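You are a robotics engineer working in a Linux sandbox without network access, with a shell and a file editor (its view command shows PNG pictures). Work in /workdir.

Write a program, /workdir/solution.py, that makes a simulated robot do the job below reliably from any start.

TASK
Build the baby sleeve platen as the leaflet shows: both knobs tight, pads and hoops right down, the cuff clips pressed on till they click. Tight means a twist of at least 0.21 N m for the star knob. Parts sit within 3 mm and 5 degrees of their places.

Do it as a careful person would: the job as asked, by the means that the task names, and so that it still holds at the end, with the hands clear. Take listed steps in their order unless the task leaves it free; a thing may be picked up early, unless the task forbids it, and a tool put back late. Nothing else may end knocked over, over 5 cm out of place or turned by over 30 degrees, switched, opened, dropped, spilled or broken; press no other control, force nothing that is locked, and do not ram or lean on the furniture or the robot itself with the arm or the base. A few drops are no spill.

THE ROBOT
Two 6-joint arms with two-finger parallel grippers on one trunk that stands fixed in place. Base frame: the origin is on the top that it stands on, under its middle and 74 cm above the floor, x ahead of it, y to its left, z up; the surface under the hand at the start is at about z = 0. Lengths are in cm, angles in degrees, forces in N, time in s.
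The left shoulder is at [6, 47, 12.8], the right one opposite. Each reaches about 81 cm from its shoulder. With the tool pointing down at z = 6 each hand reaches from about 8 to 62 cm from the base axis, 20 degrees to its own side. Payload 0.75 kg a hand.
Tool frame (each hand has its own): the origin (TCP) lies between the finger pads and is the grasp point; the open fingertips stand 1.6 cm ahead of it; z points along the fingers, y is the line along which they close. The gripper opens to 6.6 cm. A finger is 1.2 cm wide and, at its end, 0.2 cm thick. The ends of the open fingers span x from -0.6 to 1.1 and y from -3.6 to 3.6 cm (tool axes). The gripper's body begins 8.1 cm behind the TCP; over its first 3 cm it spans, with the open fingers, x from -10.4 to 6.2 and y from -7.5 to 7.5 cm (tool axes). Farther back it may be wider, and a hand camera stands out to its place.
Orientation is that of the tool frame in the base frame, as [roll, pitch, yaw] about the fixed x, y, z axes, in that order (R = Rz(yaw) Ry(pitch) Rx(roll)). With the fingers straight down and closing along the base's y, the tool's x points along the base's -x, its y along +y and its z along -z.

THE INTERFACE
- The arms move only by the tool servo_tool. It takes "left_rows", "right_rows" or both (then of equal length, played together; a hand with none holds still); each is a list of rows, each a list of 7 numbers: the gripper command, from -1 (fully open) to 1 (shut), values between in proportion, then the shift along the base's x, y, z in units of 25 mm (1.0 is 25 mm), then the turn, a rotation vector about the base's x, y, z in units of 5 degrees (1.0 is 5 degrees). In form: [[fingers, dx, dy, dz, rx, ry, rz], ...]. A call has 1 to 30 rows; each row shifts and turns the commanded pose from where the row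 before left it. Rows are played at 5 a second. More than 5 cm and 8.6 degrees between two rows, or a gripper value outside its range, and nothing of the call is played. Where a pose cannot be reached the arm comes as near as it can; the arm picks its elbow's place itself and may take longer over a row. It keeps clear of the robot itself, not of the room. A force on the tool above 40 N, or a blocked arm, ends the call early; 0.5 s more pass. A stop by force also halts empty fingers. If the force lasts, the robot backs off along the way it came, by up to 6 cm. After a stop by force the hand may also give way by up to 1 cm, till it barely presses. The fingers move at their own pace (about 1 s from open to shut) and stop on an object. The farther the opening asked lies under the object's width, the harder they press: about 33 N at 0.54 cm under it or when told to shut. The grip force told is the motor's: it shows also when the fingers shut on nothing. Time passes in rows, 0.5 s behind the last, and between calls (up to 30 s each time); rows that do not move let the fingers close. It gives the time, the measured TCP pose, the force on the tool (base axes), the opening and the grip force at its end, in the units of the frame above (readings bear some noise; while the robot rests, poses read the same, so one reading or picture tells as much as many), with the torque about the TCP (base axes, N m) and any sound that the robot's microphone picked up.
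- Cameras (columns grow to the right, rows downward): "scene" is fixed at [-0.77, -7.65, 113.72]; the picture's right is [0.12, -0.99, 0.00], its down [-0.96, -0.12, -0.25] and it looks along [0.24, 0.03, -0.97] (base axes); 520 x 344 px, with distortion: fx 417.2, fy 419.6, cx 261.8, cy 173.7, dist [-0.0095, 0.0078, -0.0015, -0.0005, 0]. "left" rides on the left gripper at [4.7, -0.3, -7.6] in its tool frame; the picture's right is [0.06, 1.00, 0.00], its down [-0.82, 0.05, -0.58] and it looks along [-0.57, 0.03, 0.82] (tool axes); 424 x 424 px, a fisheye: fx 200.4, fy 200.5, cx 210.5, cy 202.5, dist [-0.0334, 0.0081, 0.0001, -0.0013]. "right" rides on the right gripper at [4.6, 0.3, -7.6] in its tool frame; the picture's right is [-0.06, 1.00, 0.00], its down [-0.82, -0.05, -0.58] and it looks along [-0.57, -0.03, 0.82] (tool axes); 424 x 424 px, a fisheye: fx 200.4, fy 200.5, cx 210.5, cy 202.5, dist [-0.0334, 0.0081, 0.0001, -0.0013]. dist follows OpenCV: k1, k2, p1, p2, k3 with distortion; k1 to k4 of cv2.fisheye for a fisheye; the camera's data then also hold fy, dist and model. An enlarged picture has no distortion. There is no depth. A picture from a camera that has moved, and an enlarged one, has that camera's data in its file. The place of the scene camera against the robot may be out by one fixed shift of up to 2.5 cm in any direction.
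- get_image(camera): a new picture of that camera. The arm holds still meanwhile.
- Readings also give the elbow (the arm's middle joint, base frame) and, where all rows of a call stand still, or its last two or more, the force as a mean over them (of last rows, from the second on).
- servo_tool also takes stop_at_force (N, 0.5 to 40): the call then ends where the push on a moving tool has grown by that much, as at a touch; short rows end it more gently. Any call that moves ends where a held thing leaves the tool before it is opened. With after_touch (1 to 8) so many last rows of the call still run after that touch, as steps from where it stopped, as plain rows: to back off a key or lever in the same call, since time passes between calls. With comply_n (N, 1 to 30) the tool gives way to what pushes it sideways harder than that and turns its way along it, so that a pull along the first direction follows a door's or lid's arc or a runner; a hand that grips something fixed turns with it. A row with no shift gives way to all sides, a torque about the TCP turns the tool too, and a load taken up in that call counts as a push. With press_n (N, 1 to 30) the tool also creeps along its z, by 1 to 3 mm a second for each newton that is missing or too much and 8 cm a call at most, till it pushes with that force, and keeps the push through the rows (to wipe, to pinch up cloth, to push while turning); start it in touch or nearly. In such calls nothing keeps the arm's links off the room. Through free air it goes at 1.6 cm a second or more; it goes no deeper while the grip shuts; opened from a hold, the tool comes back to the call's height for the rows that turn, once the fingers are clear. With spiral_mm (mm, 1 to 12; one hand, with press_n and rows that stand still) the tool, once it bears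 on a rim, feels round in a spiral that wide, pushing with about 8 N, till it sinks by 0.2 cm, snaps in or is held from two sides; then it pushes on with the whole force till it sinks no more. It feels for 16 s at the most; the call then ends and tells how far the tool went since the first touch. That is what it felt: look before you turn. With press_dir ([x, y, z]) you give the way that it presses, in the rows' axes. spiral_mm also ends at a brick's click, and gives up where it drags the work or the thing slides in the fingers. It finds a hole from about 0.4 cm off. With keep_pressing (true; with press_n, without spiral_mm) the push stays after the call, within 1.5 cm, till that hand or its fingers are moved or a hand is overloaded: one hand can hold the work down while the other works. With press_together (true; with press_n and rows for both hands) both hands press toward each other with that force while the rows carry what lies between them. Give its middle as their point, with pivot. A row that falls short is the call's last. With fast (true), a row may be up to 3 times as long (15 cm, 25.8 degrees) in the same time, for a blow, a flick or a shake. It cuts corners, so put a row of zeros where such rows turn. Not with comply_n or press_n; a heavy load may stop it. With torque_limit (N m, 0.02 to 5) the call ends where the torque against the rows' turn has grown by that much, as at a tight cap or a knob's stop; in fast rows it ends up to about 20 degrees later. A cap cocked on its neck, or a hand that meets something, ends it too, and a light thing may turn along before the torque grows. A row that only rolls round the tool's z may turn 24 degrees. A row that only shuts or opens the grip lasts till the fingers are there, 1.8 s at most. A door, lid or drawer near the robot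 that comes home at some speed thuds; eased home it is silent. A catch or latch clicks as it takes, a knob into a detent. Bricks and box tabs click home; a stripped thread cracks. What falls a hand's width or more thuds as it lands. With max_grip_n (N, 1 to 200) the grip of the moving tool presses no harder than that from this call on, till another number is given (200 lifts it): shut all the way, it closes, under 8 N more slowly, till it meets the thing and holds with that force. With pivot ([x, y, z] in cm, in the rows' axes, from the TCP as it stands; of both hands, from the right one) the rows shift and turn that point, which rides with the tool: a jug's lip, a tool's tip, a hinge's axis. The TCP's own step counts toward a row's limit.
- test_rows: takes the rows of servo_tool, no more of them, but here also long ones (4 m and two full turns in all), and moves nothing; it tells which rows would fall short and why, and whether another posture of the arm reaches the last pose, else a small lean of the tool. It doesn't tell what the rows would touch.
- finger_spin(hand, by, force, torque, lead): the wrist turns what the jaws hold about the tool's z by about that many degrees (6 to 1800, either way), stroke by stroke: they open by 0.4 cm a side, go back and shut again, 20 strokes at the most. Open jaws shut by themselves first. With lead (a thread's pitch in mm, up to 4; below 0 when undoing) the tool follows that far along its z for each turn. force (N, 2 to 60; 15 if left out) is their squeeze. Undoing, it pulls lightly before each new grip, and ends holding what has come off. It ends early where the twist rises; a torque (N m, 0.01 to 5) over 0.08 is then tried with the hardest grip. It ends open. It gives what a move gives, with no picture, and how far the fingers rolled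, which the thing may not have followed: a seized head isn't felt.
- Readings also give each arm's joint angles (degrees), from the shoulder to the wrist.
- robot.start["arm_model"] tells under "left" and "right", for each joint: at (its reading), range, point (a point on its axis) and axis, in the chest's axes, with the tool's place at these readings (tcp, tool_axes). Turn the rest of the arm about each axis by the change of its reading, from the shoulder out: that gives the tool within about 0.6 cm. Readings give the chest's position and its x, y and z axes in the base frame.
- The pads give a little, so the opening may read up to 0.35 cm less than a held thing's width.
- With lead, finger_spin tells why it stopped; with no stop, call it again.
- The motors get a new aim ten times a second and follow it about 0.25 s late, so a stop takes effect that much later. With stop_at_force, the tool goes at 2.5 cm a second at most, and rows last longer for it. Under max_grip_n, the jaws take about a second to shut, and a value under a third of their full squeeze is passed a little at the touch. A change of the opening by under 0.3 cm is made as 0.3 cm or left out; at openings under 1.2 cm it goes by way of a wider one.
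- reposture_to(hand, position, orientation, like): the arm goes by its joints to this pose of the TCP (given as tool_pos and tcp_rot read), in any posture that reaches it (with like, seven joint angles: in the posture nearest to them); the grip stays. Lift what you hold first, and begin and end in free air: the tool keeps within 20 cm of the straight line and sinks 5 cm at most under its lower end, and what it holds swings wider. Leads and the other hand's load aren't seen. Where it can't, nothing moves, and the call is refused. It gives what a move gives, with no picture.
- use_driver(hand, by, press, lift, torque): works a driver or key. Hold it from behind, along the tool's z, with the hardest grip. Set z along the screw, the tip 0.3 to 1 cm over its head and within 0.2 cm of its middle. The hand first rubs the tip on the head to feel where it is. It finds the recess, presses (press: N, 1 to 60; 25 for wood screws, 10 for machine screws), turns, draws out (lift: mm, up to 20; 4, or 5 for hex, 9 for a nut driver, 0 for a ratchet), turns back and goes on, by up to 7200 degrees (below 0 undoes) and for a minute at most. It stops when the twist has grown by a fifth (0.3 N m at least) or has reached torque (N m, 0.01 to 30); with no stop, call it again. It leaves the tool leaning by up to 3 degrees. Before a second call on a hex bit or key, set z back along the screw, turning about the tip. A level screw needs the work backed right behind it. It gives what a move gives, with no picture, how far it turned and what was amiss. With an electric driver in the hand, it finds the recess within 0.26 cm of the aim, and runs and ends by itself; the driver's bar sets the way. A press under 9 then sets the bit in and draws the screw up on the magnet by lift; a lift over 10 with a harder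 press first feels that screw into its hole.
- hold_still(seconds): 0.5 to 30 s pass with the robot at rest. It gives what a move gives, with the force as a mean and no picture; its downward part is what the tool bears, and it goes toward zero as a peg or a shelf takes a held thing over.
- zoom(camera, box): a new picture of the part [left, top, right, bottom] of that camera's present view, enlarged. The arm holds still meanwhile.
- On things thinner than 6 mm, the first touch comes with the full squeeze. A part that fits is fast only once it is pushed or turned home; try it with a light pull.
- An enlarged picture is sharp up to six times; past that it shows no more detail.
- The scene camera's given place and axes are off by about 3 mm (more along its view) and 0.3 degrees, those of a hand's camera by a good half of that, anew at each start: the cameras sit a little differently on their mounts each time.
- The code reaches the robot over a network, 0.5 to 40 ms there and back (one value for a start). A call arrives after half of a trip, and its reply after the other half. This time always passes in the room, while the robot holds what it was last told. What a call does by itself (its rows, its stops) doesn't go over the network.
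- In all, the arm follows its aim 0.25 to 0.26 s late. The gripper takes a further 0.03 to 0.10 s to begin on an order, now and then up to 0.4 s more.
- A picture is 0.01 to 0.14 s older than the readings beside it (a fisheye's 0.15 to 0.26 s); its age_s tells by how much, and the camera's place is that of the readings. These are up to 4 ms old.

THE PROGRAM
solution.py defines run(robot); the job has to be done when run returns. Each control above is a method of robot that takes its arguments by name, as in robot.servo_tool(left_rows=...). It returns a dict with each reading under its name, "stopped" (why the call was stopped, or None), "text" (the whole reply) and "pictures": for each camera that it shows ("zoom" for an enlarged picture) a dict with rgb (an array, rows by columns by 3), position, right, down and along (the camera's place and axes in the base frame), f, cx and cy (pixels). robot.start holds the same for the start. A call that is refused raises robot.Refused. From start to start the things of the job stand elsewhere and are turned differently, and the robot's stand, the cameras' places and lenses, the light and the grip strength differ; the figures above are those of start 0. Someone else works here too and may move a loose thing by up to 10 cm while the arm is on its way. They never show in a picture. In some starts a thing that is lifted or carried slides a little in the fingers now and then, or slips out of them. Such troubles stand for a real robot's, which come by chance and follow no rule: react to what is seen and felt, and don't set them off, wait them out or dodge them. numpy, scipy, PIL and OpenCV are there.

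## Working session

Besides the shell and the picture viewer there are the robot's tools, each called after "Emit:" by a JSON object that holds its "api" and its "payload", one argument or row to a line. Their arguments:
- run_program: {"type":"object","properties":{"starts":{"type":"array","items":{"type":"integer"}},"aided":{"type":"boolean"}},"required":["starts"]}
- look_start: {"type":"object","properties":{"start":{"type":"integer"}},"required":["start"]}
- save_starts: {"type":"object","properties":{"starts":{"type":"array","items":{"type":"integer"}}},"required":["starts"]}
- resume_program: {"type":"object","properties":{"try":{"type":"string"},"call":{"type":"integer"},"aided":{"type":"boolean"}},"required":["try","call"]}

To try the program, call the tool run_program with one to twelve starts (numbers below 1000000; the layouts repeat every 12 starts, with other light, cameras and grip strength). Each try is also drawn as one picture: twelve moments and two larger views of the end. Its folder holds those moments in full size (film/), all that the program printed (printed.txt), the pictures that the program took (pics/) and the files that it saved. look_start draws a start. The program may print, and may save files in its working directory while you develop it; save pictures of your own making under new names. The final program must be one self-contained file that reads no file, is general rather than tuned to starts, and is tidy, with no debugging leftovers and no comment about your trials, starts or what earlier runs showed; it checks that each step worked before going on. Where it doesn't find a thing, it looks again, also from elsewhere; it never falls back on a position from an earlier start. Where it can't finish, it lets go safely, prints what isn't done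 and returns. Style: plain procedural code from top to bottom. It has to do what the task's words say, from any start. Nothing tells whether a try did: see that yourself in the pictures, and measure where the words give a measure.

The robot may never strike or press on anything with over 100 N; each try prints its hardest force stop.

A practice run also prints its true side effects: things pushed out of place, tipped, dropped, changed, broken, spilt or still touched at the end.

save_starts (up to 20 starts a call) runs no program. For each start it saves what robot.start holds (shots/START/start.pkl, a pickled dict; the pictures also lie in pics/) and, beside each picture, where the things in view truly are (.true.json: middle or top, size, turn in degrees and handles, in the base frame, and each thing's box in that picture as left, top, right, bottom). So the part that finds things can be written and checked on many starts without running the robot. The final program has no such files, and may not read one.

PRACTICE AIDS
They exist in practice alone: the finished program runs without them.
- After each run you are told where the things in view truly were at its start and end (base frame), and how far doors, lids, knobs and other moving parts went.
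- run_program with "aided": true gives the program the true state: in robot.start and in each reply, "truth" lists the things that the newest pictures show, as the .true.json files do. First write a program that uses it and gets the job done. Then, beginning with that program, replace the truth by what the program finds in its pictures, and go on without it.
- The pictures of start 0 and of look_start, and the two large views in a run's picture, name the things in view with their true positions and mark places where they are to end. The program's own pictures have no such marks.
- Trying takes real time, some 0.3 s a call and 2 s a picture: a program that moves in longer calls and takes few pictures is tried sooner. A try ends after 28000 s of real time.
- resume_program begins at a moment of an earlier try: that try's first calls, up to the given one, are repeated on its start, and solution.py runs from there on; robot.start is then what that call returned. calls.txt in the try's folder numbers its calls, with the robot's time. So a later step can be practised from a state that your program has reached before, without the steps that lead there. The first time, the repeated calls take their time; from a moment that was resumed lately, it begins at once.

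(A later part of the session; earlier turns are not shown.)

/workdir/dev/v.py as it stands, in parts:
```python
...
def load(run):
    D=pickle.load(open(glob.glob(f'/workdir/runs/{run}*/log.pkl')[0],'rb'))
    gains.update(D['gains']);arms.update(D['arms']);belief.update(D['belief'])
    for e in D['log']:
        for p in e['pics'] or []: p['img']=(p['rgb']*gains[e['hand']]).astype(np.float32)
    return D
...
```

```bash
cd /workdir && cat src/70_act.py src/80_job.py
```

```text
# ---------------------------------------------------------------- taking and putting down

def key_points(part, T):
    return apply(T, np.vstack([middle(part['kind']), RULES[part['kind']]['keys']]))


def holding(hand):
    load = arms[hand]['load']
    return load is not None and abs(now[hand + '_grip_width'] - load['width']) < 0.6


def check_load(hand, pics):
    kind = arms[hand]['load']['kind']
    if not holding(hand):
        raise Trouble('the %s slipped out of the fingers' % kind)
    if not measure_load(hand, pics):
        raise Trouble("can't make out the %s in the fingers" % kind)


def look_at_load(robot, hand):
    part = arms[hand]['load']
    check_load(hand, photograph(robot, hand, key_points(part, tool(hand) @ part['grip'])))


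def rise(robot, hand, height):
    stopped = shift(robot, hand, raised(tool(hand), height))
    if stopped:
        raise Trouble(stopped)


def close_in(robot, hand, part, S, opening):
    """Bring the fingers down to the pose S on a part, looking on the way.  Gives the part's pose as seen."""
    kind = part['kind']
    set_fingers(robot, hand, opening)
    travel(robot, hand, solve(hand, raised(part['pose'] @ S, OVER)))
    top = apply(part['pose'], SHAPES[kind]['hull'])[:, 2].max()
    for height in (top + 1.2 - apply(part['pose'] @ S, FINGERTIP)[2], 0, None):
        view = look(robot, hand, [apply(part['pose'], middle(kind))])
        seen = measure(hand, view, part)
        if seen is None:
            if not in_platen(part):
                find_again(view, part)
            raise Trouble('the %s is not where it was' % kind)
        if height is not None:
            steer(robot, hand, raised(seen @ S, height), FINGERTIP, 0.15 if height else 0.08)
    print('  closed in', gap(seen @ S, tool(hand)).round(2))  # dev
    return seen


def rake(robot, hand, plan):
    """Draw a part along the table.  It has to be looked for afterwards."""
    part, way, touch = plan['part'], plan['rake'], plan['touch']
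    behind = pose(*-RUN_UP * way['direction']) @ touch
    seen = close_in(robot, hand, part, behind, OPEN)
    part['pose'] = None
    for length in [*np.linspace(0, plan['length'], int(plan['length']) + 2), plan['length']]:
        station, drag = seen @ raked(way, length), np.multiply(now[hand + '_wrist_force'], (1, 1, 0))
        if size(drag) > 22 or drive(robot, hand, [solve(hand, station @ touch)], 0.6, force=-drag):
            raise Trouble("the %s won't slide" % part['kind'])
        print('  raked', gap(station @ touch, tool(hand)).round(2), now[hand + '_wrist_force'])  # dev
    shift(robot, hand, station @ behind)
    rise(robot, hand, OVER)


def grasp(robot, hand, part, way, seen):
    """Shut the fingers on a part that is seen between them.  They centre it and square it up."""
    x, _, z, _, pitch, _ = gap(np.eye(4), inv(tool(hand)) @ seen @ way['pose'])
    grip = pose(x, 0, z, pitch=pitch) @ inv(way['pose'])
    part.update(grip=grip, gripped=grip, width=way['width'])
    width = set_fingers(robot, hand, 0)
    print('  width', width, now[hand + '_finger_force'])  # dev
    if abs(width - way['width']) > 0.5:
        raise Trouble('the fingers missed the %s' % part['kind'])


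def pick(robot, hand, part, way):
    """Take a loose part by this hold, and lift it."""
    grasp(robot, hand, part, way, close_in(robot, hand, part, way['pose'], way['gape']))
    arms[hand]['load'] = part
    rise(robot, hand, OVER)
    look_at_load(robot, hand)


def let_go(robot, hand):
    """Open the fingers a little, and lift them clear."""
    set_fingers(robot, hand, now[hand + '_grip_width'] + 1.0)
    arms[hand]['load'] = None
    rise(robot, hand, 5)
    set_fingers(robot, hand, OPEN)


def lower(robot, hand, goal, limit=7.0, step=0.9, wobble=0.0):
    """Take the tool down to the goal in short steps, or till it bears on something."""
    for _ in range(int(gap(goal, tool(hand))[2] / step) + 4):
        left = gap(goal, tool(hand))[2]
        if left < 0.08:
            break
        stopped = shift(robot, hand, raised(goal, max(left - step, -0.05)), 0.05 if wobble else 0.5, touch=3.5, wobble=wobble, rest=0)
        print('    lower', gap(goal, tool(hand)).round(2), now[hand + '_wrist_force'], stopped)  # dev
        if stopped or push(hand) > limit:
            break


def press(robot, hand, force):
    """Push straight down with the fingertips from where they bear, and ease off again.  Tells whether something clicked."""
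    heard = ''
    for share in (0.4, 0.7, 1, 1, 0.1):
        drive(robot, hand, [joints(hand)], 0.2, force=(0, 0, -share * force), rest=2)
        heard += now['text']
        print('    press', tool(hand)[:3, 3].round(2), end='')  # dev
        show(hand)  # dev
    return 'click' in heard


def put_down(robot, hand, place):
    """Set what the hand holds down on the table."""
    part = arms[hand]['load']
    travel(robot, hand, solve(hand, raised(place @ inv(part['grip']), OVER)))
    view = look(robot, hand)
    check_load(hand, view['pics'])
    goal = view['left_over'] @ place @ inv(part['grip'])
    steer(robot, hand, raised(goal, 1.0), within=0.3)
    lower(robot, hand, raised(goal, -0.1), 12)
    part['pose'] = laid(part['kind'], place)
    let_go(robot, hand)


# ---------------------------------------------------------------- building in

FINE = (0.3, 0.15, 0.08, 0.05)
GRAZE = 0.2             # edges that pass so near to something are taken to be hidden
PRESSES = dict(pad=12, hoop=15, clip=25)        # N
TWIST = 0.38            # N m as read, with the wrist's own friction in it
NUDGES = ((0, 0), (0, 0), (0.18, 0), (-0.18, 0), (0, 0.18), (0, -0.18))      # where to try when a part won't go on


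def guides(kind, T):
    return apply(raised(T, RULES[kind]['entry']), RULES[kind]['keys'])


def best_view(hand, kind, seat, near, tried):
    """The tool pose beside near, and away from the tried ones, from which the camera tells most about the seat's guides."""
    support = support_of(kind, seat)
    shape, T, solids = SHAPES[support['kind']], the('base')['pose'] @ seat, placed(solids_of(resting(support)), pose(), GRAZE)
    poses = np.array([pose(*turn([0, 0, heading(T)]) @ step) @ near for step in lattice((-6, 6, -6, 6, 0, 3), 3)])
    q = solve(hand, poses)
    poses = poses[(leeway(hand, q) > 1) & (clearance(hand, q, obstacles(hand), tool_balls(hand)) > 1.5)]
    costs = []
    for P in poses:
        pic = dict(arms[hand]['lens'])
        stamp(hand, [pic], P)
        blockers = np.concatenate([pic['robot'], solids, load_solids(hand, P), placed(shape['solids'], support['pose'], -0.03)])
        _, points, uv, normal = seen_edges(pic, shape['edges'], support['pose'], blockers)
        variance = 0
        for guide in guides(kind, T):
            rows = edge_rows(pic, points, uv, normal, guide)[1]
            variance += np.trace(np.linalg.inv(np.linalg.inv(spread(0.3, 0.3, 0.2, 0.5, 0.5, 1.5)) + rows.T @ rows / 3)[:2, :2])
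        repeats = sum(size(gap(P, before)[:3]) < 2 for before in tried)
        costs.append(variance / len(RULES[kind]['keys']) + (0.007 * size(gap(near, P)[:3])) ** 2 + 0.01 * repeats)
    print('  view', len(poses) and (gap(near, poses[np.argmin(costs)])[:2].round(1), np.sqrt(min(costs)).round(2)))  # dev
    return poses[np.argmin(costs)] if costs else near


def fit_seat(hand, pics, some, seat, expected, doubt, reaches):
    """A seat's pose as these parts of the platen show it in the pictures, and its covariance; as expected if they don't."""
    known = the('base')['pose'] @ seat
    blockers = np.concatenate([placed(solids_of(resting(*some)), expected @ inv(known), GRAZE), load_solids(hand, tool(hand))])
    seen, found, share, count = fit_pose(pics, group_of(some, known), expected, doubt, blockers, reaches)
    record('support', hand, pics, [(group_of(some, known), seen)], blockers)  # dev
    print('  support', len(some), gap(expected, seen).round(2), round(share, 2), count, np.sqrt(np.diag(found)).round(2))  # dev
    return (seen, found) if share > 0.5 and count > 25 else (expected, doubt)


def seat_in_view(hand, view, kind, seat, *but):
    """A seat's pose in a view that shows the platen, and its covariance: by the whole platen, then by the seat's guides."""
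    seen, doubt = fit_seat(hand, view['pics'], list(filter(in_platen, resting(*but))), seat, view['base'] @ seat,
                           spread(0.2, 0.2, 0.15, 0.5, 0.5, 0.8), FINE[:3])
    play = spread(0.06, 0.15 if RULES[kind]['on'] == 'bed' else 0.06, 0.04, 0.2, 0.2, 0.5, axes=seen)
    return fit_seat(hand, view['pics'], [support_of(kind, seat)], seat, seen, doubt + play, FINE if RULES[kind]['on'] == 'bed' else FINE[1:])


def sight_seat(robot, hand, kind, seat, tried):
    """Look at a seat from where it shows best.  Gives its pose as seen, and the covariance."""
    base, part = the('base'), arms[hand]['load']
    for _ in range(3):
        near = raised(base['pose'] @ seat, RULES[kind]['entry'] + 3.5) @ inv(part['grip'])
        tried.append(best_view(hand, kind, seat, near, tried))
        travel(robot, hand, solve(hand, tried[-1]))
        view = look(robot, hand, [*guides(kind, base['pose'] @ seat), *key_points(part, tool(hand) @ part['grip'])])
        check_load(hand, view['pics'])
        if view['base'] is not None:
            return seat_in_view(hand, view, kind, seat)
    raise Trouble("can't make out the seat of the %s" % kind)


def sight_again(robot, hand, seat, seen, doubt):
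    """Look at the held part and its seat once more, after a short move.  Gives the seat's pose and covariance."""
    part = arms[hand]['load']
    pics = photograph(robot, hand, [*guides(part['kind'], seen), *key_points(part, tool(hand) @ part['grip'])])
    check_load(hand, pics)
    return fit_seat(hand, pics, [support_of(part['kind'], seat)], seat, seen, doubt + spread(0.04, 0.04, 0.04, 0.1, 0.1, 0.1), FINE[1:])


def misfit(kind, state):
    """How far a part's keys lie beside their guides at most, and how high the highest is, given its pose on the seat."""
    keys = RULES[kind]['keys']
    off = apply(state, keys) - keys
    print('  state', off.round(2).tolist(), gap(np.eye(4), state)[3:].round(1))  # dev
    return np.linalg.norm(off[:, :2], axis=1).max(), off[:, 2].max()


def slide_on(robot, hand, seat):
    """Lower the held part onto its guides."""
    part = arms[hand]['load']
    kind = part['kind']
    rule, tried = RULES[kind], []
    for nudge in NUDGES:
        seen, doubt = sight_seat(robot, hand, kind, seat, tried)
        steer(robot, hand, raised(seen, rule['entry'] + 1.3) @ inv(part['grip']), within=0.3)
        seen, doubt = sight_again(robot, hand, seat, seen, 2 * doubt)
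        aim, lead = seen @ pose(*nudge), apply(part['grip'], rule['lead'])
        steer(robot, hand, raised(aim, rule['entry'] + 0.3) @ inv(part['grip']), lead, 0.1)
        drive(robot, hand, [trimmed(hand, raised(aim, rule['entry'] - 0.3) @ inv(part['grip']), lead)], 0.15, touch=3.5)
        print('    entered', (apply(tool(hand), lead) - apply(raised(aim, rule['entry']), rule['lead'])).round(2), now[hand + '_wrist_force'])  # dev
        unsettle(0.1)
        for height in rule['stages']:
            lower(robot, hand, raised(aim, height) @ inv(part['grip']), wobble=0.16)
            seen, doubt = sight_again(robot, hand, seat, seen, doubt)
            beside, above = misfit(kind, inv(seen) @ tool(hand) @ part['grip'])
            if beside > 0.45 or above > height + rule['slack']:
                break
        else:
            return
        rise(robot, hand, rule['entry'] + 2 - min(above, rule['entry']))
    raise Trouble("the %s won't go onto its seat" % kind)


def inspect(robot, hand, part):
    """Look at a built-in part from where the hand is.  Tells whether it is right down; if it is off its guides, it counts as loose."""
    kind, seat = part['kind'], part['seat']
    view = look(robot, hand, key_points(part, part['pose']))
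    T = measure(hand, view, part)
    if T is None or view['base'] is None:
        return False
    beside, above = misfit(kind, inv(seat_in_view(hand, view, kind, seat, part)[0]) @ T)
    if beside > 0.4 or above > RULES[kind]['entry'] + 0.3:
        part.update(seat=None, pose=the('base')['pose'] @ inv(view['base']) @ T)
    return beside < 0.25 and above < 0.2


def free_roll(hand):
    """The least and the greatest roll of the wrist that the tool can go to from where it is."""
    q = np.tile(joints(hand), (57, 1))
    q[:, 5] = np.linspace(-168, 168, len(q))
    solids = np.concatenate([solids_of([p for p in resting() if p['seat'] is None and p['kind'] != 'base']), trunk_solids()])
    blocked = q[clearance(hand, q, solids, gripper_balls(4.0)) < 1, 5] - joints(hand)[5]
    return (max(joints(hand)[5] + blocked[blocked < 0].max(initial=-999) + 6, -168),
            min(joints(hand)[5] + blocked[blocked > 0].min(initial=999) - 6, 168))


def twist(hand):
    """The torque against tightening, N m."""
    return now[hand + '_ft_torque'][2]


def tighten(robot, hand):
    """Turn a knob that has begun to bind on in small steps.  Tells whether it got tight."""
    twists = [0]
    while len(twists) < 25 and joints(hand)[5] < 171:
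        roll(robot, hand, 0.9, 1, rest=2)
        twists.append(now[hand + '_ft_torque'][2])
        if np.mean(twists[-2:]) > TWIST:
            break
    print('  twists', twists)  # dev
    return np.mean(sorted(twists)[-3:]) > TWIST - 0.06


def screw_down(robot, hand, part):
    """Turn a knob that is gripped on its stud down, stroke by stroke, till it is tight."""
    way = HOLDS['knob'][0]
    for _ in range(30):
        least, greatest = free_roll(hand)
        stopped = roll(robot, hand, max(greatest - joints(hand)[5], 0), 5, torque_limit=0.25)
        print('  stroke', joints(hand)[5].round(), tool(hand)[:3, 3].round(2), now[hand + '_wrist_force'], now[hand + '_ft_torque'], bool(stopped))  # dev
        unsettle(0.15)
        if stopped and tighten(robot, hand):
            return
        knob = tool(hand) @ part['grip']
        set_fingers(robot, hand, 4.2)
        roll(robot, hand, -72 * ((joints(hand)[5] - least - 20) // 72), 15)
        knob = min(alike('knob', knob), key=lambda S: size(gap(S @ way['pose'], tool(hand))[3:]))
        pics = photograph(robot, hand, [apply(knob, middle('knob'))])
        seen, _, share, count = fit_pose(pics, [('knob', pose())], knob, spread(0.2, 0.2, 0.1, 1, 1, 10), NO_SOLIDS, FINE)
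        record('knob', hand, pics, [([('knob', pose())], seen)])  # dev
        print('  knob', gap(knob, seen).round(2), round(share, 2), count, seen[:3, 3].round(2))  # dev
        if share < 0.5:
            raise Trouble("can't make out the knob on its stud")
        steer(robot, hand, pose(*seen[:3, 3], heading(seen)) @ way['pose'], within=0.1)
        grasp(robot, hand, part, way, seen)
    raise Trouble("the knob won't get tight")


def drive_home(robot, hand, part):
    """Screw or press home a built-in part that the fingers hold or bear on; then let go, and look at it."""
    kind, fast = part['kind'], True
    unsettle(0.15)
    if kind == 'knob':
        screw_down(robot, hand, part)
    else:
        fast = press(robot, hand, PRESSES.get(kind, 8)) or kind != 'clip'
    let_go(robot, hand)
    part['home'] = inspect(robot, hand, part) and fast


def build_in(robot, hand, seat):
    """Put the held part on its seat.  Pads and hoops are pressed down in a step of their own."""
    part = arms[hand]['load']
    slide_on(robot, hand, seat)
    part.update(seat=seat, pose=the('base')['pose'] @ seat, home=False)
    checkpoint(part['kind'] + ' on', hand=hand)  # dev
    if part['kind'] in ('knob', 'clip'):
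        drive_home(robot, hand, part)
    else:
        let_go(robot, hand)
        part['home'] = inspect(robot, hand, part) and part['kind'] not in PRESSES


def fasten(robot, hand, part, way):
    """Go to a built-in part that isn't home yet, and drive it home."""
    if way['width']:
        grasp(robot, hand, part, way, close_in(robot, hand, part, way['pose'], way['gape']))
    else:
        seen = close_in(robot, hand, part, pose(z=0.4) @ way['pose'], way['gape'])
        lower(robot, hand, raised(seen @ way['pose'], -0.2), step=0.3)
    drive_home(robot, hand, part)


# ---------------------------------------------------------------- the job

KIT = dict(base=1, leaflet=1, bed=2, hoop=2, riser=2, bar=1, pad=2, knob=2, clip=2)
PATIENCE = 30           # so many steps may go wrong before the job is given up


def set_up(robot):
    now.update(robot.start)
    parts[:] = [dict(kind=kind, pose=None, seat=None, home=False) for kind, count in KIT.items() for _ in range(count)]
    scene.update(eye=np.array(now['pictures']['scene']['position']), lift=None, sides=[-53.0, 53.0])
    gains.clear()
    setbacks.clear()
    forget_errors()
    for hand in HANDS:
        set_up_arm(hand)
    find_sides(balanced(now['pictures']['scene'], white_gains(now['pictures']['scene']['rgb'])))


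def carry_out(robot, plan):
    hand, part = plan['hand'], plan['part']
    print('PLAN', part['kind'], hand, plan['hold'], plan.get('final'), plan.get('target', pose())[:3, 3].round(1), round(plan['cost'], 1))  # dev
    make_ready(robot, hand)
    if 'rake' in plan:
        rake(robot, hand, plan)
    elif 'way' in plan:
        fasten(robot, hand, part, plan['way'])
    else:
        pick(robot, hand, part, HOLDS[part['kind']][plan['hold']])
        checkpoint(part['kind'] + ' held', hand=hand, target=plan['target'])  # dev
        if plan['final']:
            build_in(robot, hand, plan['target'])
        else:
            put_down(robot, hand, plan['target'])


def recover(robot):
    """Get the hands empty and clear of the work."""
    for hand in HANDS:
        part = arms[hand]['load']
        if part is not None and not in_platen(part) and not holding(hand):
            part['pose'] = None
        if part is None or in_platen(part) or part['pose'] is None:
            if part is not None or tool(hand)[2, 3] < 12:
                let_go(robot, hand)
            continue
        if tool(hand)[2, 3] < 14:
            rise(robot, hand, 6)
        places = free_places(part, the('base')['pose'])
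        costs = pose_costs(hand, places @ inv(part['grip']), round(part['width'] + 1, 1), fixed_solids(part))
        put_down(robot, hand, places[costs.argmin()])


def next_kind():
    return next((kind for kind in ORDER if free_seats(kind) or not all(part['home'] for part in built(kind))), None)


def work(robot):
    troubles = 0
    while next_kind() and troubles < PATIENCE:
        plan = None
        try:
            checkpoint(next_kind())  # dev
            recover(robot)
            search(robot)
            if missing():
                raise Trouble("can't find the " + ', '.join(part['kind'] for part in missing()))
            for hand in HANDS:
                if not arms[hand]['calibrated']:
                    make_ready(robot, hand)
            plan = plan_move(next_kind())
            if plan['cost'] == np.inf:
                raise Trouble("can't get at a %s" % next_kind())
            carry_out(robot, plan)
        except (Trouble, robot.Refused) as trouble:
            print('Trying again:', trouble)
            troubles += 1
            if plan and plan['cost'] < np.inf:
                key = plan['part']['kind'], plan['hand'], plan['hold']
                setbacks[key] = setbacks.get(key, 0) + 1
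```

```bash
cd /workdir && cat ev.sh seg.sh; echo ----; cat dev/hook.py; echo ----; cat dev/e14.py dev/e16.py dev/mark.py dev/v.py dev/sim.py dev/ed.py
```

```text
#!/bin/bash
# ev.sh run : events of a run
grep -n -e PLAN -e Trying -e SLIP -e 'site' -e Traceback -e Error -e 'Not done' runs/$1*/printed.txt | sed -e 's/  */ /g' -e 's/\[ /[/g' -e 's/(the readings.*//' | cut -c1-${W:-130}
#!/bin/bash
# seg.sh run from,to
sed -n "$2p" runs/$1*/printed.txt | grep -v -e surprise -e travel -e '  find ' ${X:+-e "$X"} | awk '/\[rec/{printf " #%s", $2; next}{printf "\n%s", $0}' | sed -e 's/  */ /g' -e 's/\[ /[/g' -e 's/ \]/]/g' -e 's/ None$//' -e 's/(the readings[^]]*//' -e 's/np.float64//' | cut -c1-${W:-150}
----


# ---- dev hooks
import pickle, time
np.set_printoptions(suppress=True, precision=2, linewidth=200)
LOG = []
SAVE_PICS = True


def draw_fit(p, fits, blockers=(), sc=1.5, reach=.1):
    im = cv2.resize(p['rgb'][:, :, ::-1], None, fx=sc, fy=sc, interpolation=cv2.INTER_CUBIC)
    solids = np.concatenate([p['robot'], np.reshape(blockers, (-1, 6, 4))] + [placed(SHAPES[k]['solids'], T @ S, -.03) for shapes, T in fits for k, S in shapes])
    for shapes, T in fits:
        for k, S in shapes:
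            i, pt, uv, n = seen_edges(p, SHAPES[k]['edges'], T @ S, solids)
            i, f, n, s, ok = match_edges(p, SHAPES[k]['edges'], SHAPES[k]['colour'], T @ S, solids, reach)
            good = ok & (np.linalg.norm(f - uv, axis=1) < np.hypot(.8, .035 * s))
            for u, g in zip(uv, good):
                cv2.circle(im, (int(((u[0] + .5) * sc - .5) * 16), int(((u[1] + .5) * sc - .5) * 16)), 12, (0, 255, 255) if g else (255, 0, 255), -1, cv2.LINE_AA, 4)
    return im


def record(what, hand, pics, fits, blockers=(), **kw):
    n = len(LOG)
    LOG.append(dict(what=what, hand=hand, fits=fits, blockers=blockers, t=now['t'], truth=now.get('truth'), **kw,
                    pics=[{k: v for k, v in p.items() if k != 'img'} for p in pics] if SAVE_PICS else None))
    print('    [rec %d t=%.0f cpu=%.0f]' % (n, now['t'], time.process_time()))


def save():
    pickle.dump(dict(marks=MARKS, log=LOG, gains=gains, arms=arms, belief=belief, parts=parts), open('log.pkl', 'wb'))


import copy, base64, zlib
CALLS = [0]
MARKS = []


class Counted:
    def __init__(self, robot):
        self.robot, self.start, self.Refused = robot, robot.start, robot.Refused

    def __getattr__(self, name):
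        def call(**kw):
            CALLS[0] += 1
            return getattr(self.robot, name)(**kw)
        return call


def checkpoint(name, **extra):
    A = {h: dict(a, lens={k: (v.shape if k == 'rgb' else v) for k, v in a['lens'].items()}) for h, a in arms.items()}
    MARKS.append((name, CALLS[0], pickle.dumps(dict(arms=A, belief=belief, parts=parts, gains=gains, scene=scene, extra=extra, calls=CALLS[0],
                                                    now={k: v for k, v in now.items() if k != 'pictures'}))))
    print('  MARK', len(MARKS) - 1, name, 'call', CALLS[0])


def restore(robot):
    D = pickle.loads(zlib.decompress(base64.b64decode(STATE)))
    now.update(D['now']); now.update(robot.start)
    for a in D['arms'].values():
        a['lens']['rgb'] = np.zeros(a['lens']['rgb'], np.uint8)
    arms.update(D['arms']); belief.update(D['belief']); parts[:] = D['parts']; gains.update(D['gains']); scene.update(D['scene'])
    CALLS[0] = D['calls']
    if len(belief['doubt']) == 26: belief['doubt'] = np.pad(belief['doubt'], (0, 3)); unsettle(.5)
    for p in parts: p.setdefault('home', True)
    return D['extra']


def show(*hands):
    print('   NOW', [l for l in now['text'].split('\n') if not l.startswith(('left_', 'right_', 'chest', 't:'))], *[(now[h + '_wrist_force'], now[h + '_ft_torque'], now[h + '_grip_width']) for h in hands])
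----

PATIENCE = 4
def run(robot):
    robot = Counted(robot)
    if 'STATE' in globals():
        extra = restore(robot)
    else:
        set_up(robot)
    try:
        work(robot)
    finally:
        save()

PATIENCE = 4
def run(robot):
    robot = Counted(robot)
    extra = restore(robot)
    try:
        hand = extra['hand']; part = arms[hand]['load']
        for k in range(25):
            roll(robot, hand, 2, 2.1, rest=2)
            print(joints(hand)[5].round(1), end=''); show(hand)
            if now[hand + '_ft_torque'][2] > .55: break
        part.update(seat=RULES['knob']['seats'][1], home=True); move_platen(the('base')['pose'])
        let_go(robot, hand)
        inspect(robot, hand, part)
        work(robot)
    finally:
        save()
# mark.py RUN N -> dev/state.py
import sys,glob,pickle,base64,zlib
D=pickle.load(open(glob.glob(f'/workdir/runs/{sys.argv[1]}*/log.pkl')[0],'rb'))
if len(sys.argv)<3: print([(k,m[0],m[1]) for k,m in enumerate(D['marks'])])
else:
    m=D['marks'][int(sys.argv[2])];open('/workdir/dev/state.py','w').write('\nSTATE = %r\n'%base64.b64encode(zlib.compress(m[2])).decode());print(m[:2])
# usage: v.py run rec[:pic] ...   -> m.png
import sys,glob,pickle
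exec(''.join(open(f).read() for f in sorted(glob.glob('/workdir/src/[0-9]*.py')))+open('/workdir/dev/hook.py').read())
def load(run):
    D=pickle.load(open(glob.glob(f'/workdir/runs/{run}*/log.pkl')[0],'rb'))
    gains.update(D['gains']);arms.update(D['arms']);belief.update(D['belief'])
    for e in D['log']:
        for p in e['pics'] or []: p['img']=(p['rgb']*gains[e['hand']]).astype(np.float32)
    return D
def sheet(ims,cols,name='/workdir/m.png'):
    H=max(i.shape[0] for i in ims);W=max(i.shape[1] for i in ims);cols=min(cols,len(ims))
    m=np.zeros((H*((len(ims)+cols-1)//cols),W*cols,3),np.uint8)
    for k,i in enumerate(ims): m[k//cols*H:][:i.shape[0],k%cols*W:k%cols*W+i.shape[1]]=i
    cv2.imwrite(name,m)
if __name__=='__main__':
    D=load(sys.argv[1]);ims=[];sc=1.2;cols=3;raw=False
    for a in sys.argv[2:]:
        if a[0]=='s': sc=float(a[1:]);continue
        if a[0]=='c': cols=int(a[1:]);continue
        if a=='raw': raw=not raw;continue
        n,*k=a.split(':');e=D['log'][int(n)]
        for j,p in enumerate(e['pics']):
            if k and str(j) not in k[0]: continue
            im=draw_fit(p,[] if raw else e['fits'],e['blockers'],sc);cv2.putText(im,f"{n}:{j} {e['what']}",(4,14),0,.5,(255,255,255));ims.append(im)
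    sheet(ims,cols)
# offline planner test: sim.py [layouts...]
import sys,glob,pickle,json,time,os
src=''.join(open(f).read() for f in sorted(glob.glob('/workdir/src/[0-9]*.py')))
src='\n'.join(l for l in src.split('\n') if not l.endswith('# dev') or (os.environ.get('V') and 'record(' not in l))
exec(compile(src,'/workdir/dev/_all.py','exec'));open('/workdir/dev/_all.py','w').write(src)
np.set_printoptions(suppress=True,precision=1,linewidth=200)
class R: pass
def layout(k):
    T={}
    for f in glob.glob(f'/workdir/shots/{k}/pics/*.true.json'):
        for t in json.load(open(f))['things']: T[(t['name'],tuple(t['centre']))]=t
    out=[]
    for t in T.values():
        kind=t['name'].split()[-1]
        if kind=='shirt': continue
        S=pose(yaw=t['yaw']+(90 if kind=='bar' else 0))@SHAPES[kind]['rests'][int(t['tilt']>45)]
        S[:2,3]+=np.array(t['centre'][:2])-apply(S,middle(kind))[:2]
        if kind=='leaflet': S=pose(*t['centre'][:2],0,t['yaw'])@pose(0,-9.65)
        out.append((kind,S))
    if not any(k=='leaflet' for k,_ in out): out.append(('leaflet',pose(55,0,0,-90)))
    return out
def simulate(things,seed=None,start=0):
    r=R();r.start=pickle.load(open(f'/workdir/shots/{start}/start.pkl','rb'));set_up(r);setbacks.clear()
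    rng=np.random.default_rng(seed)
    if seed is not None:
        belief['errors']=rng.normal(size=(2,13))*DOUBT*np.r_[1,1,1,.7,.7,.7,1,1,1,.5,.5,.5,.5]
    for kind,S in things: next(p for p in parts if p['kind']==kind and p['pose'] is None)['pose']=S
    for p in parts:
        if p['pose'] is None: p['pose']=pose(35,45) # unseen
    log=[];t0=time.process_time()
    for n in range(40):
        kind=next((k for k in ORDER if free_seats(k)),None)
        if kind is None: return True,log,time.process_time()-t0
        plan=plan_move(kind)
        if plan['cost']==np.inf: log.append('STUCK %s %s'%(kind,[p['pose'][:2,3] for p in loose(kind)]));break
        p=plan['part']
        if 'rake' in plan:
            log.append('RAKE %s %s %.1f@%d %s(%.0f)'%(p['kind'],plan['hand'][0],plan['length'],180.1-lean(plan['touch']),gap(p['pose'],plan['target'])[[0,1,5]],plan['cost']));p['pose']=plan['target']
        elif plan['final']:
            p.update(home=True,seat=plan['target'],pose=the('base')['pose']@plan['target']);log.append('%s%s%.0f'%(p['kind'],plan['hand'][0].upper(),plan['cost']))
        else:
            log.append('[%s %s %d,%d (%.0f)]'%(p['kind'],plan['hand'][0],*plan['target'][:2,3],plan['cost']));p['pose']=plan['target']
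    return False,log,time.process_time()-t0
if __name__=='__main__':
    for a in sys.argv[1:]:
        k=int(a);ok,log,t=simulate(layout(k%12),None if k<12 else k,k%12)
        print(k,'OK' if ok else 'FAIL','%.0fs'%t,' '.join(log),flush=True)
def sub(f,old,new,n=1):
    f='/workdir/src/'+[g for g in __import__('os').listdir('/workdir/src') if g.startswith(f)][0]
    s=open(f).read();assert s.count(old)>=1,(f,old);open(f,'w').write(s.replace(old,new) if n==0 else s.replace(old,new,n))
def cut(f,a,b,new):
    f='/workdir/src/'+[g for g in __import__('os').listdir('/workdir/src') if g.startswith(f)][0]
    s=open(f).read();i=s.index(a);j=s.index(b,i+1) if b else len(s);open(f,'w').write(s[:i]+new+s[j:])
```

```bash
cd /workdir && ./ev.sh 028 | cut -c1-160 | head -40; sed -n 40,120p runs/028*/printed.txt | grep -v "rec " | cut -c1-200
```

```text
41:PLAN pad left 9 True [-7.8 -4.5 5. ] 4.8
116:PLAN pad left ('fasten', 7) None [0. 0. 0.] 3.0
163:PLAN pad left ('fasten', 7) None [0. 0. 0.] 3.0
211:PLAN pad left ('fasten', 7) None [0. 0. 0.] 3.0
260:PLAN pad left ('fasten', 7) None [0. 0. 0.] 3.0
306:PLAN pad left ('fasten', 7) None [0. 0. 0.] 3.0
355:PLAN pad left ('fasten', 7) None [0. 0. 0.] 3.0
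404:PLAN pad left ('fasten', 7) None [0. 0. 0.] 3.0
450:PLAN pad left ('fasten', 7) None [0. 0. 0.] 3.1
499:PLAN pad left ('fasten', 7) None [0. 0. 0.] 3.1
548:PLAN pad left ('fasten', 7) None [0. 0. 0.] 3.1
597:PLAN pad left ('fasten', 7) None [0. 0. 0.] 3.1
642:PLAN pad left ('fasten', 7) None [0. 0. 0.] 3.1
689:PLAN pad left ('fasten', 7) None [0. 0. 0.] 3.1
737:PLAN pad left ('fasten', 7) None [0. 0. 0.] 3.1
785:PLAN pad left ('fasten', 7) None [0. 0. 0.] 3.1
830:PLAN pad left ('fasten', 7) None [0. 0. 0.] 3.1
878:PLAN pad left ('fasten', 7) None [0. 0. 0.] 3.1
925:PLAN pad left ('fasten', 7) None [0. 0. 0.] 3.1
969:PLAN pad left ('fasten', 7) None [0. 0. 0.] 3.2
1015:PLAN pad left ('fasten', 7) None [0. 0. 0.] 3.2
1063:PLAN pad left ('fasten', 7) None [0. 0. 0.] 3.1
1110:PLAN pad left ('fasten', 7) None [0. 0. 0.] 3.1
1155:PLAN pad left ('fasten', 7) None [0. 0. 0.] 3.1
1201:PLAN pad left ('fasten', 7) None [0. 0. 0.] 3.1
1247:PLAN pad left ('fasten', 7) None [0. 0. 0.] 3.1
1295:PLAN pad left ('fasten', 7) None [0. 0. 0.] 3.1
1343:PLAN pad left ('fasten', 7) None [0. 0. 0.] 3.1
1389:PLAN pad left ('fasten', 7) None [0. 0. 0.] 3.1
1437:PLAN pad left ('fasten', 7) None [0. 0. 0.] 3.1
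1484:PLAN pad left ('fasten', 7) None [0. 0. 0.] 3.1
1529:PLAN pad left 9 True [-7.8 -4.5 5. ] 5.5
1541:Trying again: the pad is not where it was
1544:PLAN pad left 1 True [-7.8 -4.5 5. ] 5.7
1690: load pad [-0.33 -0.03 -0.58 0.68 1.1 -0.35] 0.97 221 SLIPPED
1703: load pad [0.18 0.08 0.25 0.41 -2.65 0.62] 1.0 284 SLIPPED
1757:Trying again: the pad won't go onto its seat
1770:PLAN pad left 2 True [-7.8 -4.5 5. ] 4.1
1893: load pad [-0.1 0. -0.24 -0.84 -1.87 0.28] 0.91 203 SLIPPED
1965:Trying again: the pad won't go onto its seat
  plan pad [6.1 4.8 6.6 5.3]
PLAN pad left 9 True [-7.8 -4.5  5. ] 4.8
  travel left [ -35.   16.   95.  -20.   61. -122.] ways 2 room 3.7 2.5
  orient platen [ 0.22  0.05 -0.1   0.22 -1.15  0.54] 0.65 412 sd [0.03 0.02 0.03 0.18 0.15 0.13]
    surprise 9.9
  orient loose [ 0.01  0.14  0.18 -0.28  0.16  0.05] 1.0 393 sd [0.01 0.02 0.03 0.13 0.28 0.04]
    surprise 3.6
  measure pad [-0.02  0.01  0.03 -0.25  0.11  0.1 ] 1.0 190
    steered [ 0.07 -0.04  0.1 ] [-0.  -0.6 -0. ]
  orient platen [ 0.28  0.07 -0.11  0.48 -0.87  0.43] 0.83 110 sd [0.04 0.05 0.1  0.49 0.35 0.26]
    surprise 5.0
  orient loose [ 0.01  0.24 -0.01 -0.34 -0.36  0.13] 0.99 336 sd [0.01 0.02 0.02 0.1  0.21 0.05]
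    surprise 4.1
  measure pad [-0.01  0.01  0.02 -0.24 -0.07 -0.06] 1.0 161
    steered [0.04 0.02 0.08] [ 0.1 -0.4  0.2]
  orient platen [ 0.18 -0.03  0.19 -0.03 -0.41  0.38] 0.83 76 sd [0.07 0.07 0.15 0.76 0.78 0.33]
    surprise 3.0
  orient loose [ 0.05  0.19  0.21 -0.39 -0.45  0.07] 0.96 321 sd [0.01 0.02 0.02 0.09 0.2  0.05]
    surprise 5.9
  measure pad [ 0.    0.02  0.02 -0.26 -0.05 -0.03] 1.0 156
  closed in [ 0.08  0.01  0.34  0.   -0.51  0.26]
  width 2.76 32.8
  load pad [-0.02  0.   -0.26 -0.46  0.26 -0.01] 0.98 216 
  MARK 1 pad held call 951
  view (array([-0.2, -4.2]), np.float64(0.06))
  travel left [ -70.   32.   68.  -20.   75. -112.] ways 2 room 2.6 2.5
  orient platen [-0.1   0.13 -0.16  1.07  1.33  0.5 ] 0.55 276 sd [0.02 0.03 0.02 0.29 0.17 0.1 ]
    surprise 14.9
  orient loose [0. 0. 0. 0. 0. 0.] 0.0 0 sd [0.7 0.7 0.7 2.  2.  2. ]
  load pad [-0.04  0.01 -0.27 -0.12  0.39  0.11] 1.0 235 
  support 8 [ 0.11 -0.02  0.09  0.43  0.76  0.14] 0.67 565 [0.01 0.01 0.02 0.13 0.07 0.04]
  support 1 [ 0.02 -0.01  0.04  0.14  0.08 -0.01] 0.9 287 [0.01 0.01 0.02 0.14 0.12 0.05]
    steered [-0.01  0.05 -0.03] [ 0.1 -0.2 -0. ]
  load pad [ 0.06  0.02 -0.22 -0.13 -0.54  0.2 ] 0.98 222 
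  support 1 [-0.05  0.06  0.02  0.04  0.11 -0.09] 0.96 291 [0.01 0.01 0.01 0.13 0.12 0.02]
    steered [ 0.01  0.08 -0.07] [ 0.   0.1 -0.3]
    entered [-0.02 -0.12 -0.2 ] [0.4, 2.0, 0.2]
    lower [-0.01 -0.09  0.09 -0.25  0.32  0.02] [1.2, -0.9, 3.6] None
    lower [-0.01 -0.08  0.09 -0.46 -0.01  0.01] [1.5, -0.1, 2.3] None
    lower [-0.01 -0.05  0.03 -0.18  0.11 -0.06] [-0.4, 1.9, 2.4] None
  load pad [ 0.    0.03 -0.24  0.01  0.2   0.13] 0.94 207 
  support 1 [ 0.05 -0.02 -0.01  0.03  0.07 -0.02] 0.92 389 [0.01 0.01 0.01 0.09 0.09 0.02]
  state [[-0.05, 0.03, 0.18], [-0.04, 0.01, 0.37]] [-0.2  0.9  0.1]
  MARK 2 pad on call 973
  orient platen [-0.1   0.11 -0.16  0.4   1.37  0.23] 0.63 693 sd [0.01 0.01 0.01 0.12 0.12 0.04]
    surprise 14.8
  orient loose [-0.02  0.02 -0.    0.34 -0.21  0.18] 1.0 32 sd [0.38 0.44 0.55 1.5  1.03 1.23]
  measure pad [ 0.07  0.07  0.27  0.26  1.18 -0.08] 0.87 238
  support 8 [ 0.06  0.08  0.07  0.02  0.84 -0.08] 0.67 950 [0.01 0.01 0.01 0.08 0.1  0.02]
  support 1 [ 0.02  0.02  0.03  0.17  0.39 -0.05] 0.93 584 [0.01 0.01 0.01 0.11 0.1  0.02]
  state [[-0.03, -0.01, 0.18], [-0.03, -0.02, 0.16]] [ 0.  -0.1  0.1]
  MARK 3 pad call 980
PLAN pad left ('fasten', 7) None [0. 0. 0.] 3.0
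  travel left [ -68.   22.   74.  -20.   79. -111.] ways 1 room 5.5 2.5
  orient platen [-0.04  0.03  0.    0.34  1.81 -0.06] 0.6 397 sd [0.02 0.02 0.02 0.28 0.17 0.07]
    surprise 19.2
```

```bash
cd /workdir && W=190 ./seg.sh 028 116,162; echo; echo; grep -n "state" runs/028*/printed.txt | awk 'NR<=33' | cut -c1-120
```

```text
PLAN pad left ('fasten', 7) None [0. 0. 0.] 3.0
 orient platen [-0.04 0.03 0. 0.34 1.81 -0.06] 0.6 397 sd [0.02 0.02 0.02 0.28 0.17 0.07] #29
 orient loose [0. 0. 0. 0. 0. 0.] 0.0 0 sd [0.7 0.7 0.7 2. 2. 2.] #30
 measure pad [0.1 0.08 0.39 -1.05 1.18 -0.15] 0.75 91 #31
 steered [0.01 -0.03 -0.17] [-0.3 0. 0.2]
 orient platen [0.04 0.16 -0.11 0.59 0.56 0.03] 0.66 406 sd [0.02 0.01 0.01 0.15 0.08 0.05] #32
 orient loose [0. 0. 0. 0. 0. 0.] 0.0 0 sd [0.7 0.7 0.7 2. 2. 2.] #33
 measure pad [0.01 0. 0.18 1.07 -0.66 -0.18] 0.98 91 #34
 steered [0.09 -0.02 -0.03] [0.1 -0.2 -0.]
 orient platen [-0. 0. 0.03 1.23 0.59 0.25] 0.49 303 sd [0.02 0.01 0.02 0.19 0.11 0.06] #35
 orient loose [0. 0. 0. 0. 0. 0.] 0.0 0 sd [0.7 0.7 0.7 2. 2. 2.] #36
 measure pad [0.08 0.18 0.35 -1.37 1.38 -0.8] 0.86 75 #37
 closed in [-0.18 -0.33 -0.05 2.11 -2.64 0.58]
 lower [-0.24 -0.2 0.44 -0.18 0.29 0.45] [0.3, -3.7, 2.0]
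 lower [-0.23 -0.17 0.39 -0.73 0.45 -0.26] [-0.5, -2.7, 5.6]
 lower [-0.22 -0.16 0.4 -0.66 0.37 -0.26] [-0.7, 0.2, 5.6]
 lower [-0.22 -0.16 0.4 -0.66 0.37 -0.26] [-1.6, -1.4, 7.5]
 press [16.1 0.07 7.87] NOW ["left joints allow a turn about the tool's z of: [270.0, -70.0]"] ([0.1, -3.1, 6.3], [0.02, 0.06, 0.02], 1.18)
 press [16.08 0.08 7.82] NOW ["left joints allow a turn about the tool's z of: [270.0, -70.0]"] ([-0.7, -2.1, 9.0], [-0.02, -0.05, 0.02], 1.18)
 press [16.06 0.09 7.81] NOW ["left joints allow a turn about the tool's z of: [270.0, -70.0]"] ([-0.9, -4.8, 10.8], [-0.04, 0.03, 0.08], 1.18)
 press [16.05 0.1 7.82] NOW ["left joints allow a turn about the tool's z of: [270.0, -70.0]"] ([-0.5, -4.3, 10.4], [-0.03, 0.01, 0.08], 1.18)
 press [16.05 0.12 7.87] NOW ["left joints allow a turn about the tool's z of: [270.0, -70.0]"] ([0.2, -1.9, 1.8], [0.04, -0.01, 0.0], 1.18)
 orient platen [0.05 -0.04 -0.04 -0.04 1.13 0.17] 0.63 663 sd [0.01 0.01 0.01 0.14 0.13 0.04] #38
 orient loose [0.14 -0.04 0.15 0.22 -0.59 -0.] 1.0 39 sd [0.35 0.42 0.56 1.39 0.99 1.18] #39
 measure pad [0.15 0.23 0.42 -1.3 2.81 -0.45] 0.94 260 #40 #41
 support 8 [-0. 0. 0. 0.33 0.41 0.09] 0.65 865 [0.01 0.01 0.01 0.09 0.1 0.02] #42
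 support 1 [0.07 0.08 0.13 -0.01 0.73 -0.22] 0.93 600 [0.01 0.01 0.01 0.11 0.13 0.03]
 state [[0.15, 0.02, 0.04], [0.16, 0.09, 0.53]] [-0.1 2.3 -0.3]
 MARK 4 pad call 1012


38:  state [[-0.14, 0.02, 0.06]] [ -1.4   0.3 -35.5]
101:  state [[-0.05, 0.03, 0.18], [-0.04, 0.01, 0.37]] [-0.2  0.9  0.1]
114:  state [[-0.03, -0.01, 0.18], [-0.03, -0.02, 0.16]] [ 0.  -0.1  0.1]
161:  state [[0.15, 0.02, 0.04], [0.16, 0.09, 0.53]] [-0.1  2.3 -0.3]
209:  state [[0.12, 0.01, 0.09], [0.12, 0.08, 0.46]] [ 0.1  1.7 -0.3]
258:  state [[0.12, 0.0, 0.07], [0.12, 0.09, 0.49]] [ 0.3  2.  -0.4]
304:  state [[0.17, 0.0, -0.01], [0.19, 0.11, 0.61]] [-0.4  2.9 -0.5]
353:  state [[0.15, 0.02, -0.04], [0.16, 0.08, 0.53]] [-0.3  2.7 -0.3]
402:  state [[0.14, 0.02, 0.0], [0.15, 0.08, 0.55]] [ 0.3  2.6 -0.3]
448:  state [[0.14, 0.02, -0.04], [0.16, 0.06, 0.59]] [ 0.2  3.  -0.2]
497:  state [[0.17, 0.0, 0.04], [0.18, 0.09, 0.57]] [ 0.3  2.5 -0.4]
546:  state [[0.18, 0.01, 0.05], [0.2, 0.09, 0.58]] [ 0.1  2.5 -0.4]
595:  state [[0.21, 0.0, 0.05], [0.23, 0.09, 0.6]] [ 0.2  2.6 -0.4]
640:  state [[0.19, -0.01, 0.1], [0.21, 0.11, 0.64]] [ 0.4  2.6 -0.6]
687:  state [[0.27, 0.02, 0.1], [0.29, 0.13, 0.78]] [ 0.2  3.2 -0.5]
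735:  state [[0.24, 0.0, 0.03], [0.25, 0.1, 0.7]] [ 0.4  3.2 -0.5]
783:  state [[0.19, 0.01, 0.03], [0.2, 0.05, 0.62]] [ 1.   2.8 -0.3]
828:  state [[0.2, 0.03, 0.01], [0.22, 0.08, 0.63]] [ 0.3  3.  -0.2]
876:  state [[0.27, -0.02, 0.07], [0.29, 0.11, 0.74]] [ 0.7  3.2 -0.6]
923:  state [[0.22, 0.01, 0.05], [0.23, 0.07, 0.65]] [ 1.2  2.9 -0.3]
967:  state [[0.24, -0.01, 0.05], [0.26, 0.09, 0.68]] [ 1.3  3.  -0.5]
1013:  state [[0.25, -0.01, 0.07], [0.27, 0.08, 0.68]] [ 1.2  2.9 -0.4]
1061:  state [[0.31, 0.01, 0.19], [0.33, 0.16, 0.84]] [ 0.4  3.1 -0.7]
1108:  state [[0.25, 0.02, 0.09], [0.27, 0.11, 0.72]] [ 0.4  3.  -0.5]
1153:  state [[0.25, -0.04, 0.06], [0.27, 0.08, 0.65]] [ 1.3  2.8 -0.6]
1199:  state [[0.24, 0.04, 0.15], [0.26, 0.06, 0.72]] [ 1.4  2.7 -0.1]
1245:  state [[0.28, -0.01, 0.12], [0.3, 0.13, 0.73]] [ 0.3  2.9 -0.7]
1293:  state [[0.3, -0.01, 0.11], [0.32, 0.12, 0.77]] [ 0.5  3.2 -0.6]
1341:  state [[0.28, -0.0, 0.07], [0.3, 0.09, 0.78]] [ 1.4  3.4 -0.5]
1387:  state [[0.29, 0.05, 0.05], [0.32, 0.09, 0.88]] [ 0.9  3.9 -0.2]
1435:  state [[0.29, 0.03, 0.03], [0.31, 0.06, 0.85]] [ 0.9  3.9 -0.2]
1482:  state [[0.32, 0.0, 0.53], [0.32, 0.07, 0.77]] [ 0.7  1.2 -0.3]
1526:  state [[0.3, 0.03, 0.01], [0.34, 0.04, 1.03]] [ 0.8  4.9 -0.1]
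```

View /workdir/runs/028_start1/film.png

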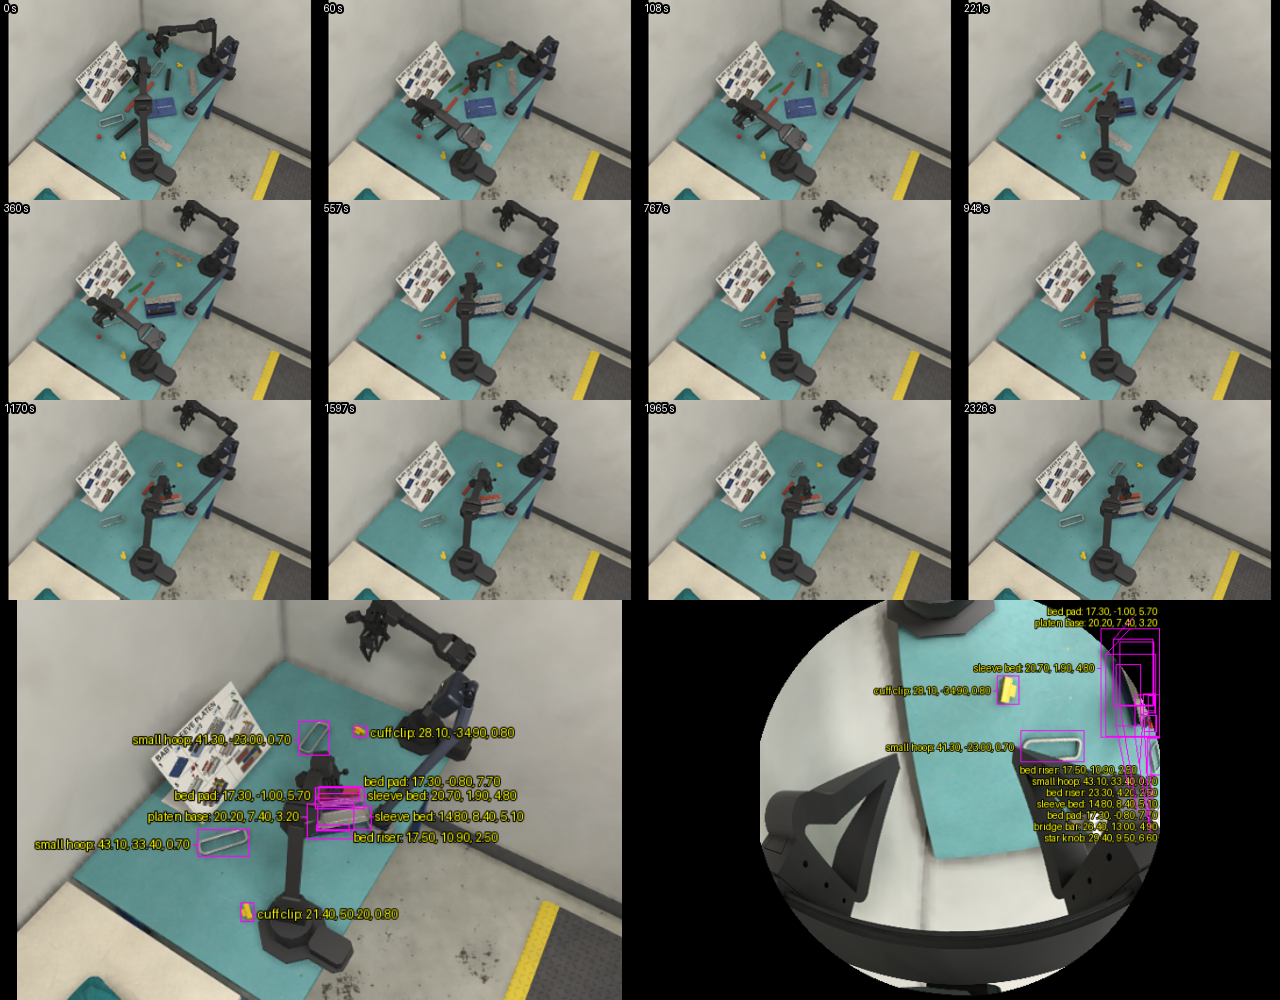

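```bash
cd /workdir && W=190 ./seg.sh 028 95,115 | cut -c1-120; python3 dev/v.py 028 s1.0 c4 raw 26 40; cat shots/1/pics/*scene*.true.json | python3 -c "
import json,sys
D=json.load(sys.stdin); print(D.keys()); print(D['things'][0]); print([ (t['name'],t['size']) for t in D['things']])"
```

```text
 lower [-0.01 -0.08 0.09 -0.46 -0.01 0.01] [1.5, -0.1, 2.3]
 lower [-0.01 -0.05 0.03 -0.18 0.11 -0.06] [-0.4, 1.9, 2.4]
 load pad [0. 0.03 -0.24 0.01 0.2 0.13] 0.94 207 #22 #23
 support 1 [0.05 -0.02 -0.01 0.03 0.07 -0.02] 0.92 389 [0.01 0.01 0.01 0.09 0.09 0.02]
 state [[-0.05, 0.03, 0.18], [-0.04, 0.01, 0.37]] [-0.2 0.9 0.1]
 MARK 2 pad on call 973
 orient platen [-0.1 0.11 -0.16 0.4 1.37 0.23] 0.63 693 sd [0.01 0.01 0.01 0.12 0.12 0.04] #24
 orient loose [-0.02 0.02 -0. 0.34 -0.21 0.18] 1.0 32 sd [0.38 0.44 0.55 1.5 1.03 1.23] #25
 measure pad [0.07 0.07 0.27 0.26 1.18 -0.08] 0.87 238 #26 #27
 support 8 [0.06 0.08 0.07 0.02 0.84 -0.08] 0.67 950 [0.01 0.01 0.01 0.08 0.1 0.02] #28
 support 1 [0.02 0.02 0.03 0.17 0.39 -0.05] 0.93 584 [0.01 0.01 0.01 0.11 0.1 0.02]
 state [[-0.03, -0.01, 0.18], [-0.03, -0.02, 0.16]] [0. -0.1 0.1]
 MARK 3 pad call 980
dict_keys(['time_s', 'things'])
{'name': 'platen base', 'centre': [20.4, 7.0, 3.2], 'size': [21.5, 15.0, 6.4], 'yaw': 40.0, 'tilt': 0, 'foot_top_z': [0.0, 6.4], 'box': [238, 167, 289, 205]}
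[('platen base', [21.5, 15.0, 6.4]), ('bed riser', [19.0, 2.8, 3.0]), ('sleeve bed', [26.2, 6.4, 1.6]), ('bed pad', [14.0, 3.0, 0.9]), ('small hoop', [16.8, 5.8, 1.3]), ('bed riser', [19.0, 2.8, 3.0]), ('sleeve bed', [26.2, 6.4, 1.6]), ('bed pad', [14.0, 3.0, 0.9]), ('small hoop', [16.8, 5.8, 1.3]), ('bridge bar', [2.4, 12.4, 1.0]), ('cuff clip', [1.6, 5.2, 2.8]), ('star knob', [2.9, 2.9, 2.3]), ('cuff clip', [1.6, 5.2, 2.8]), ('leaflet', [42.0, 19.3, 26.5])]
```

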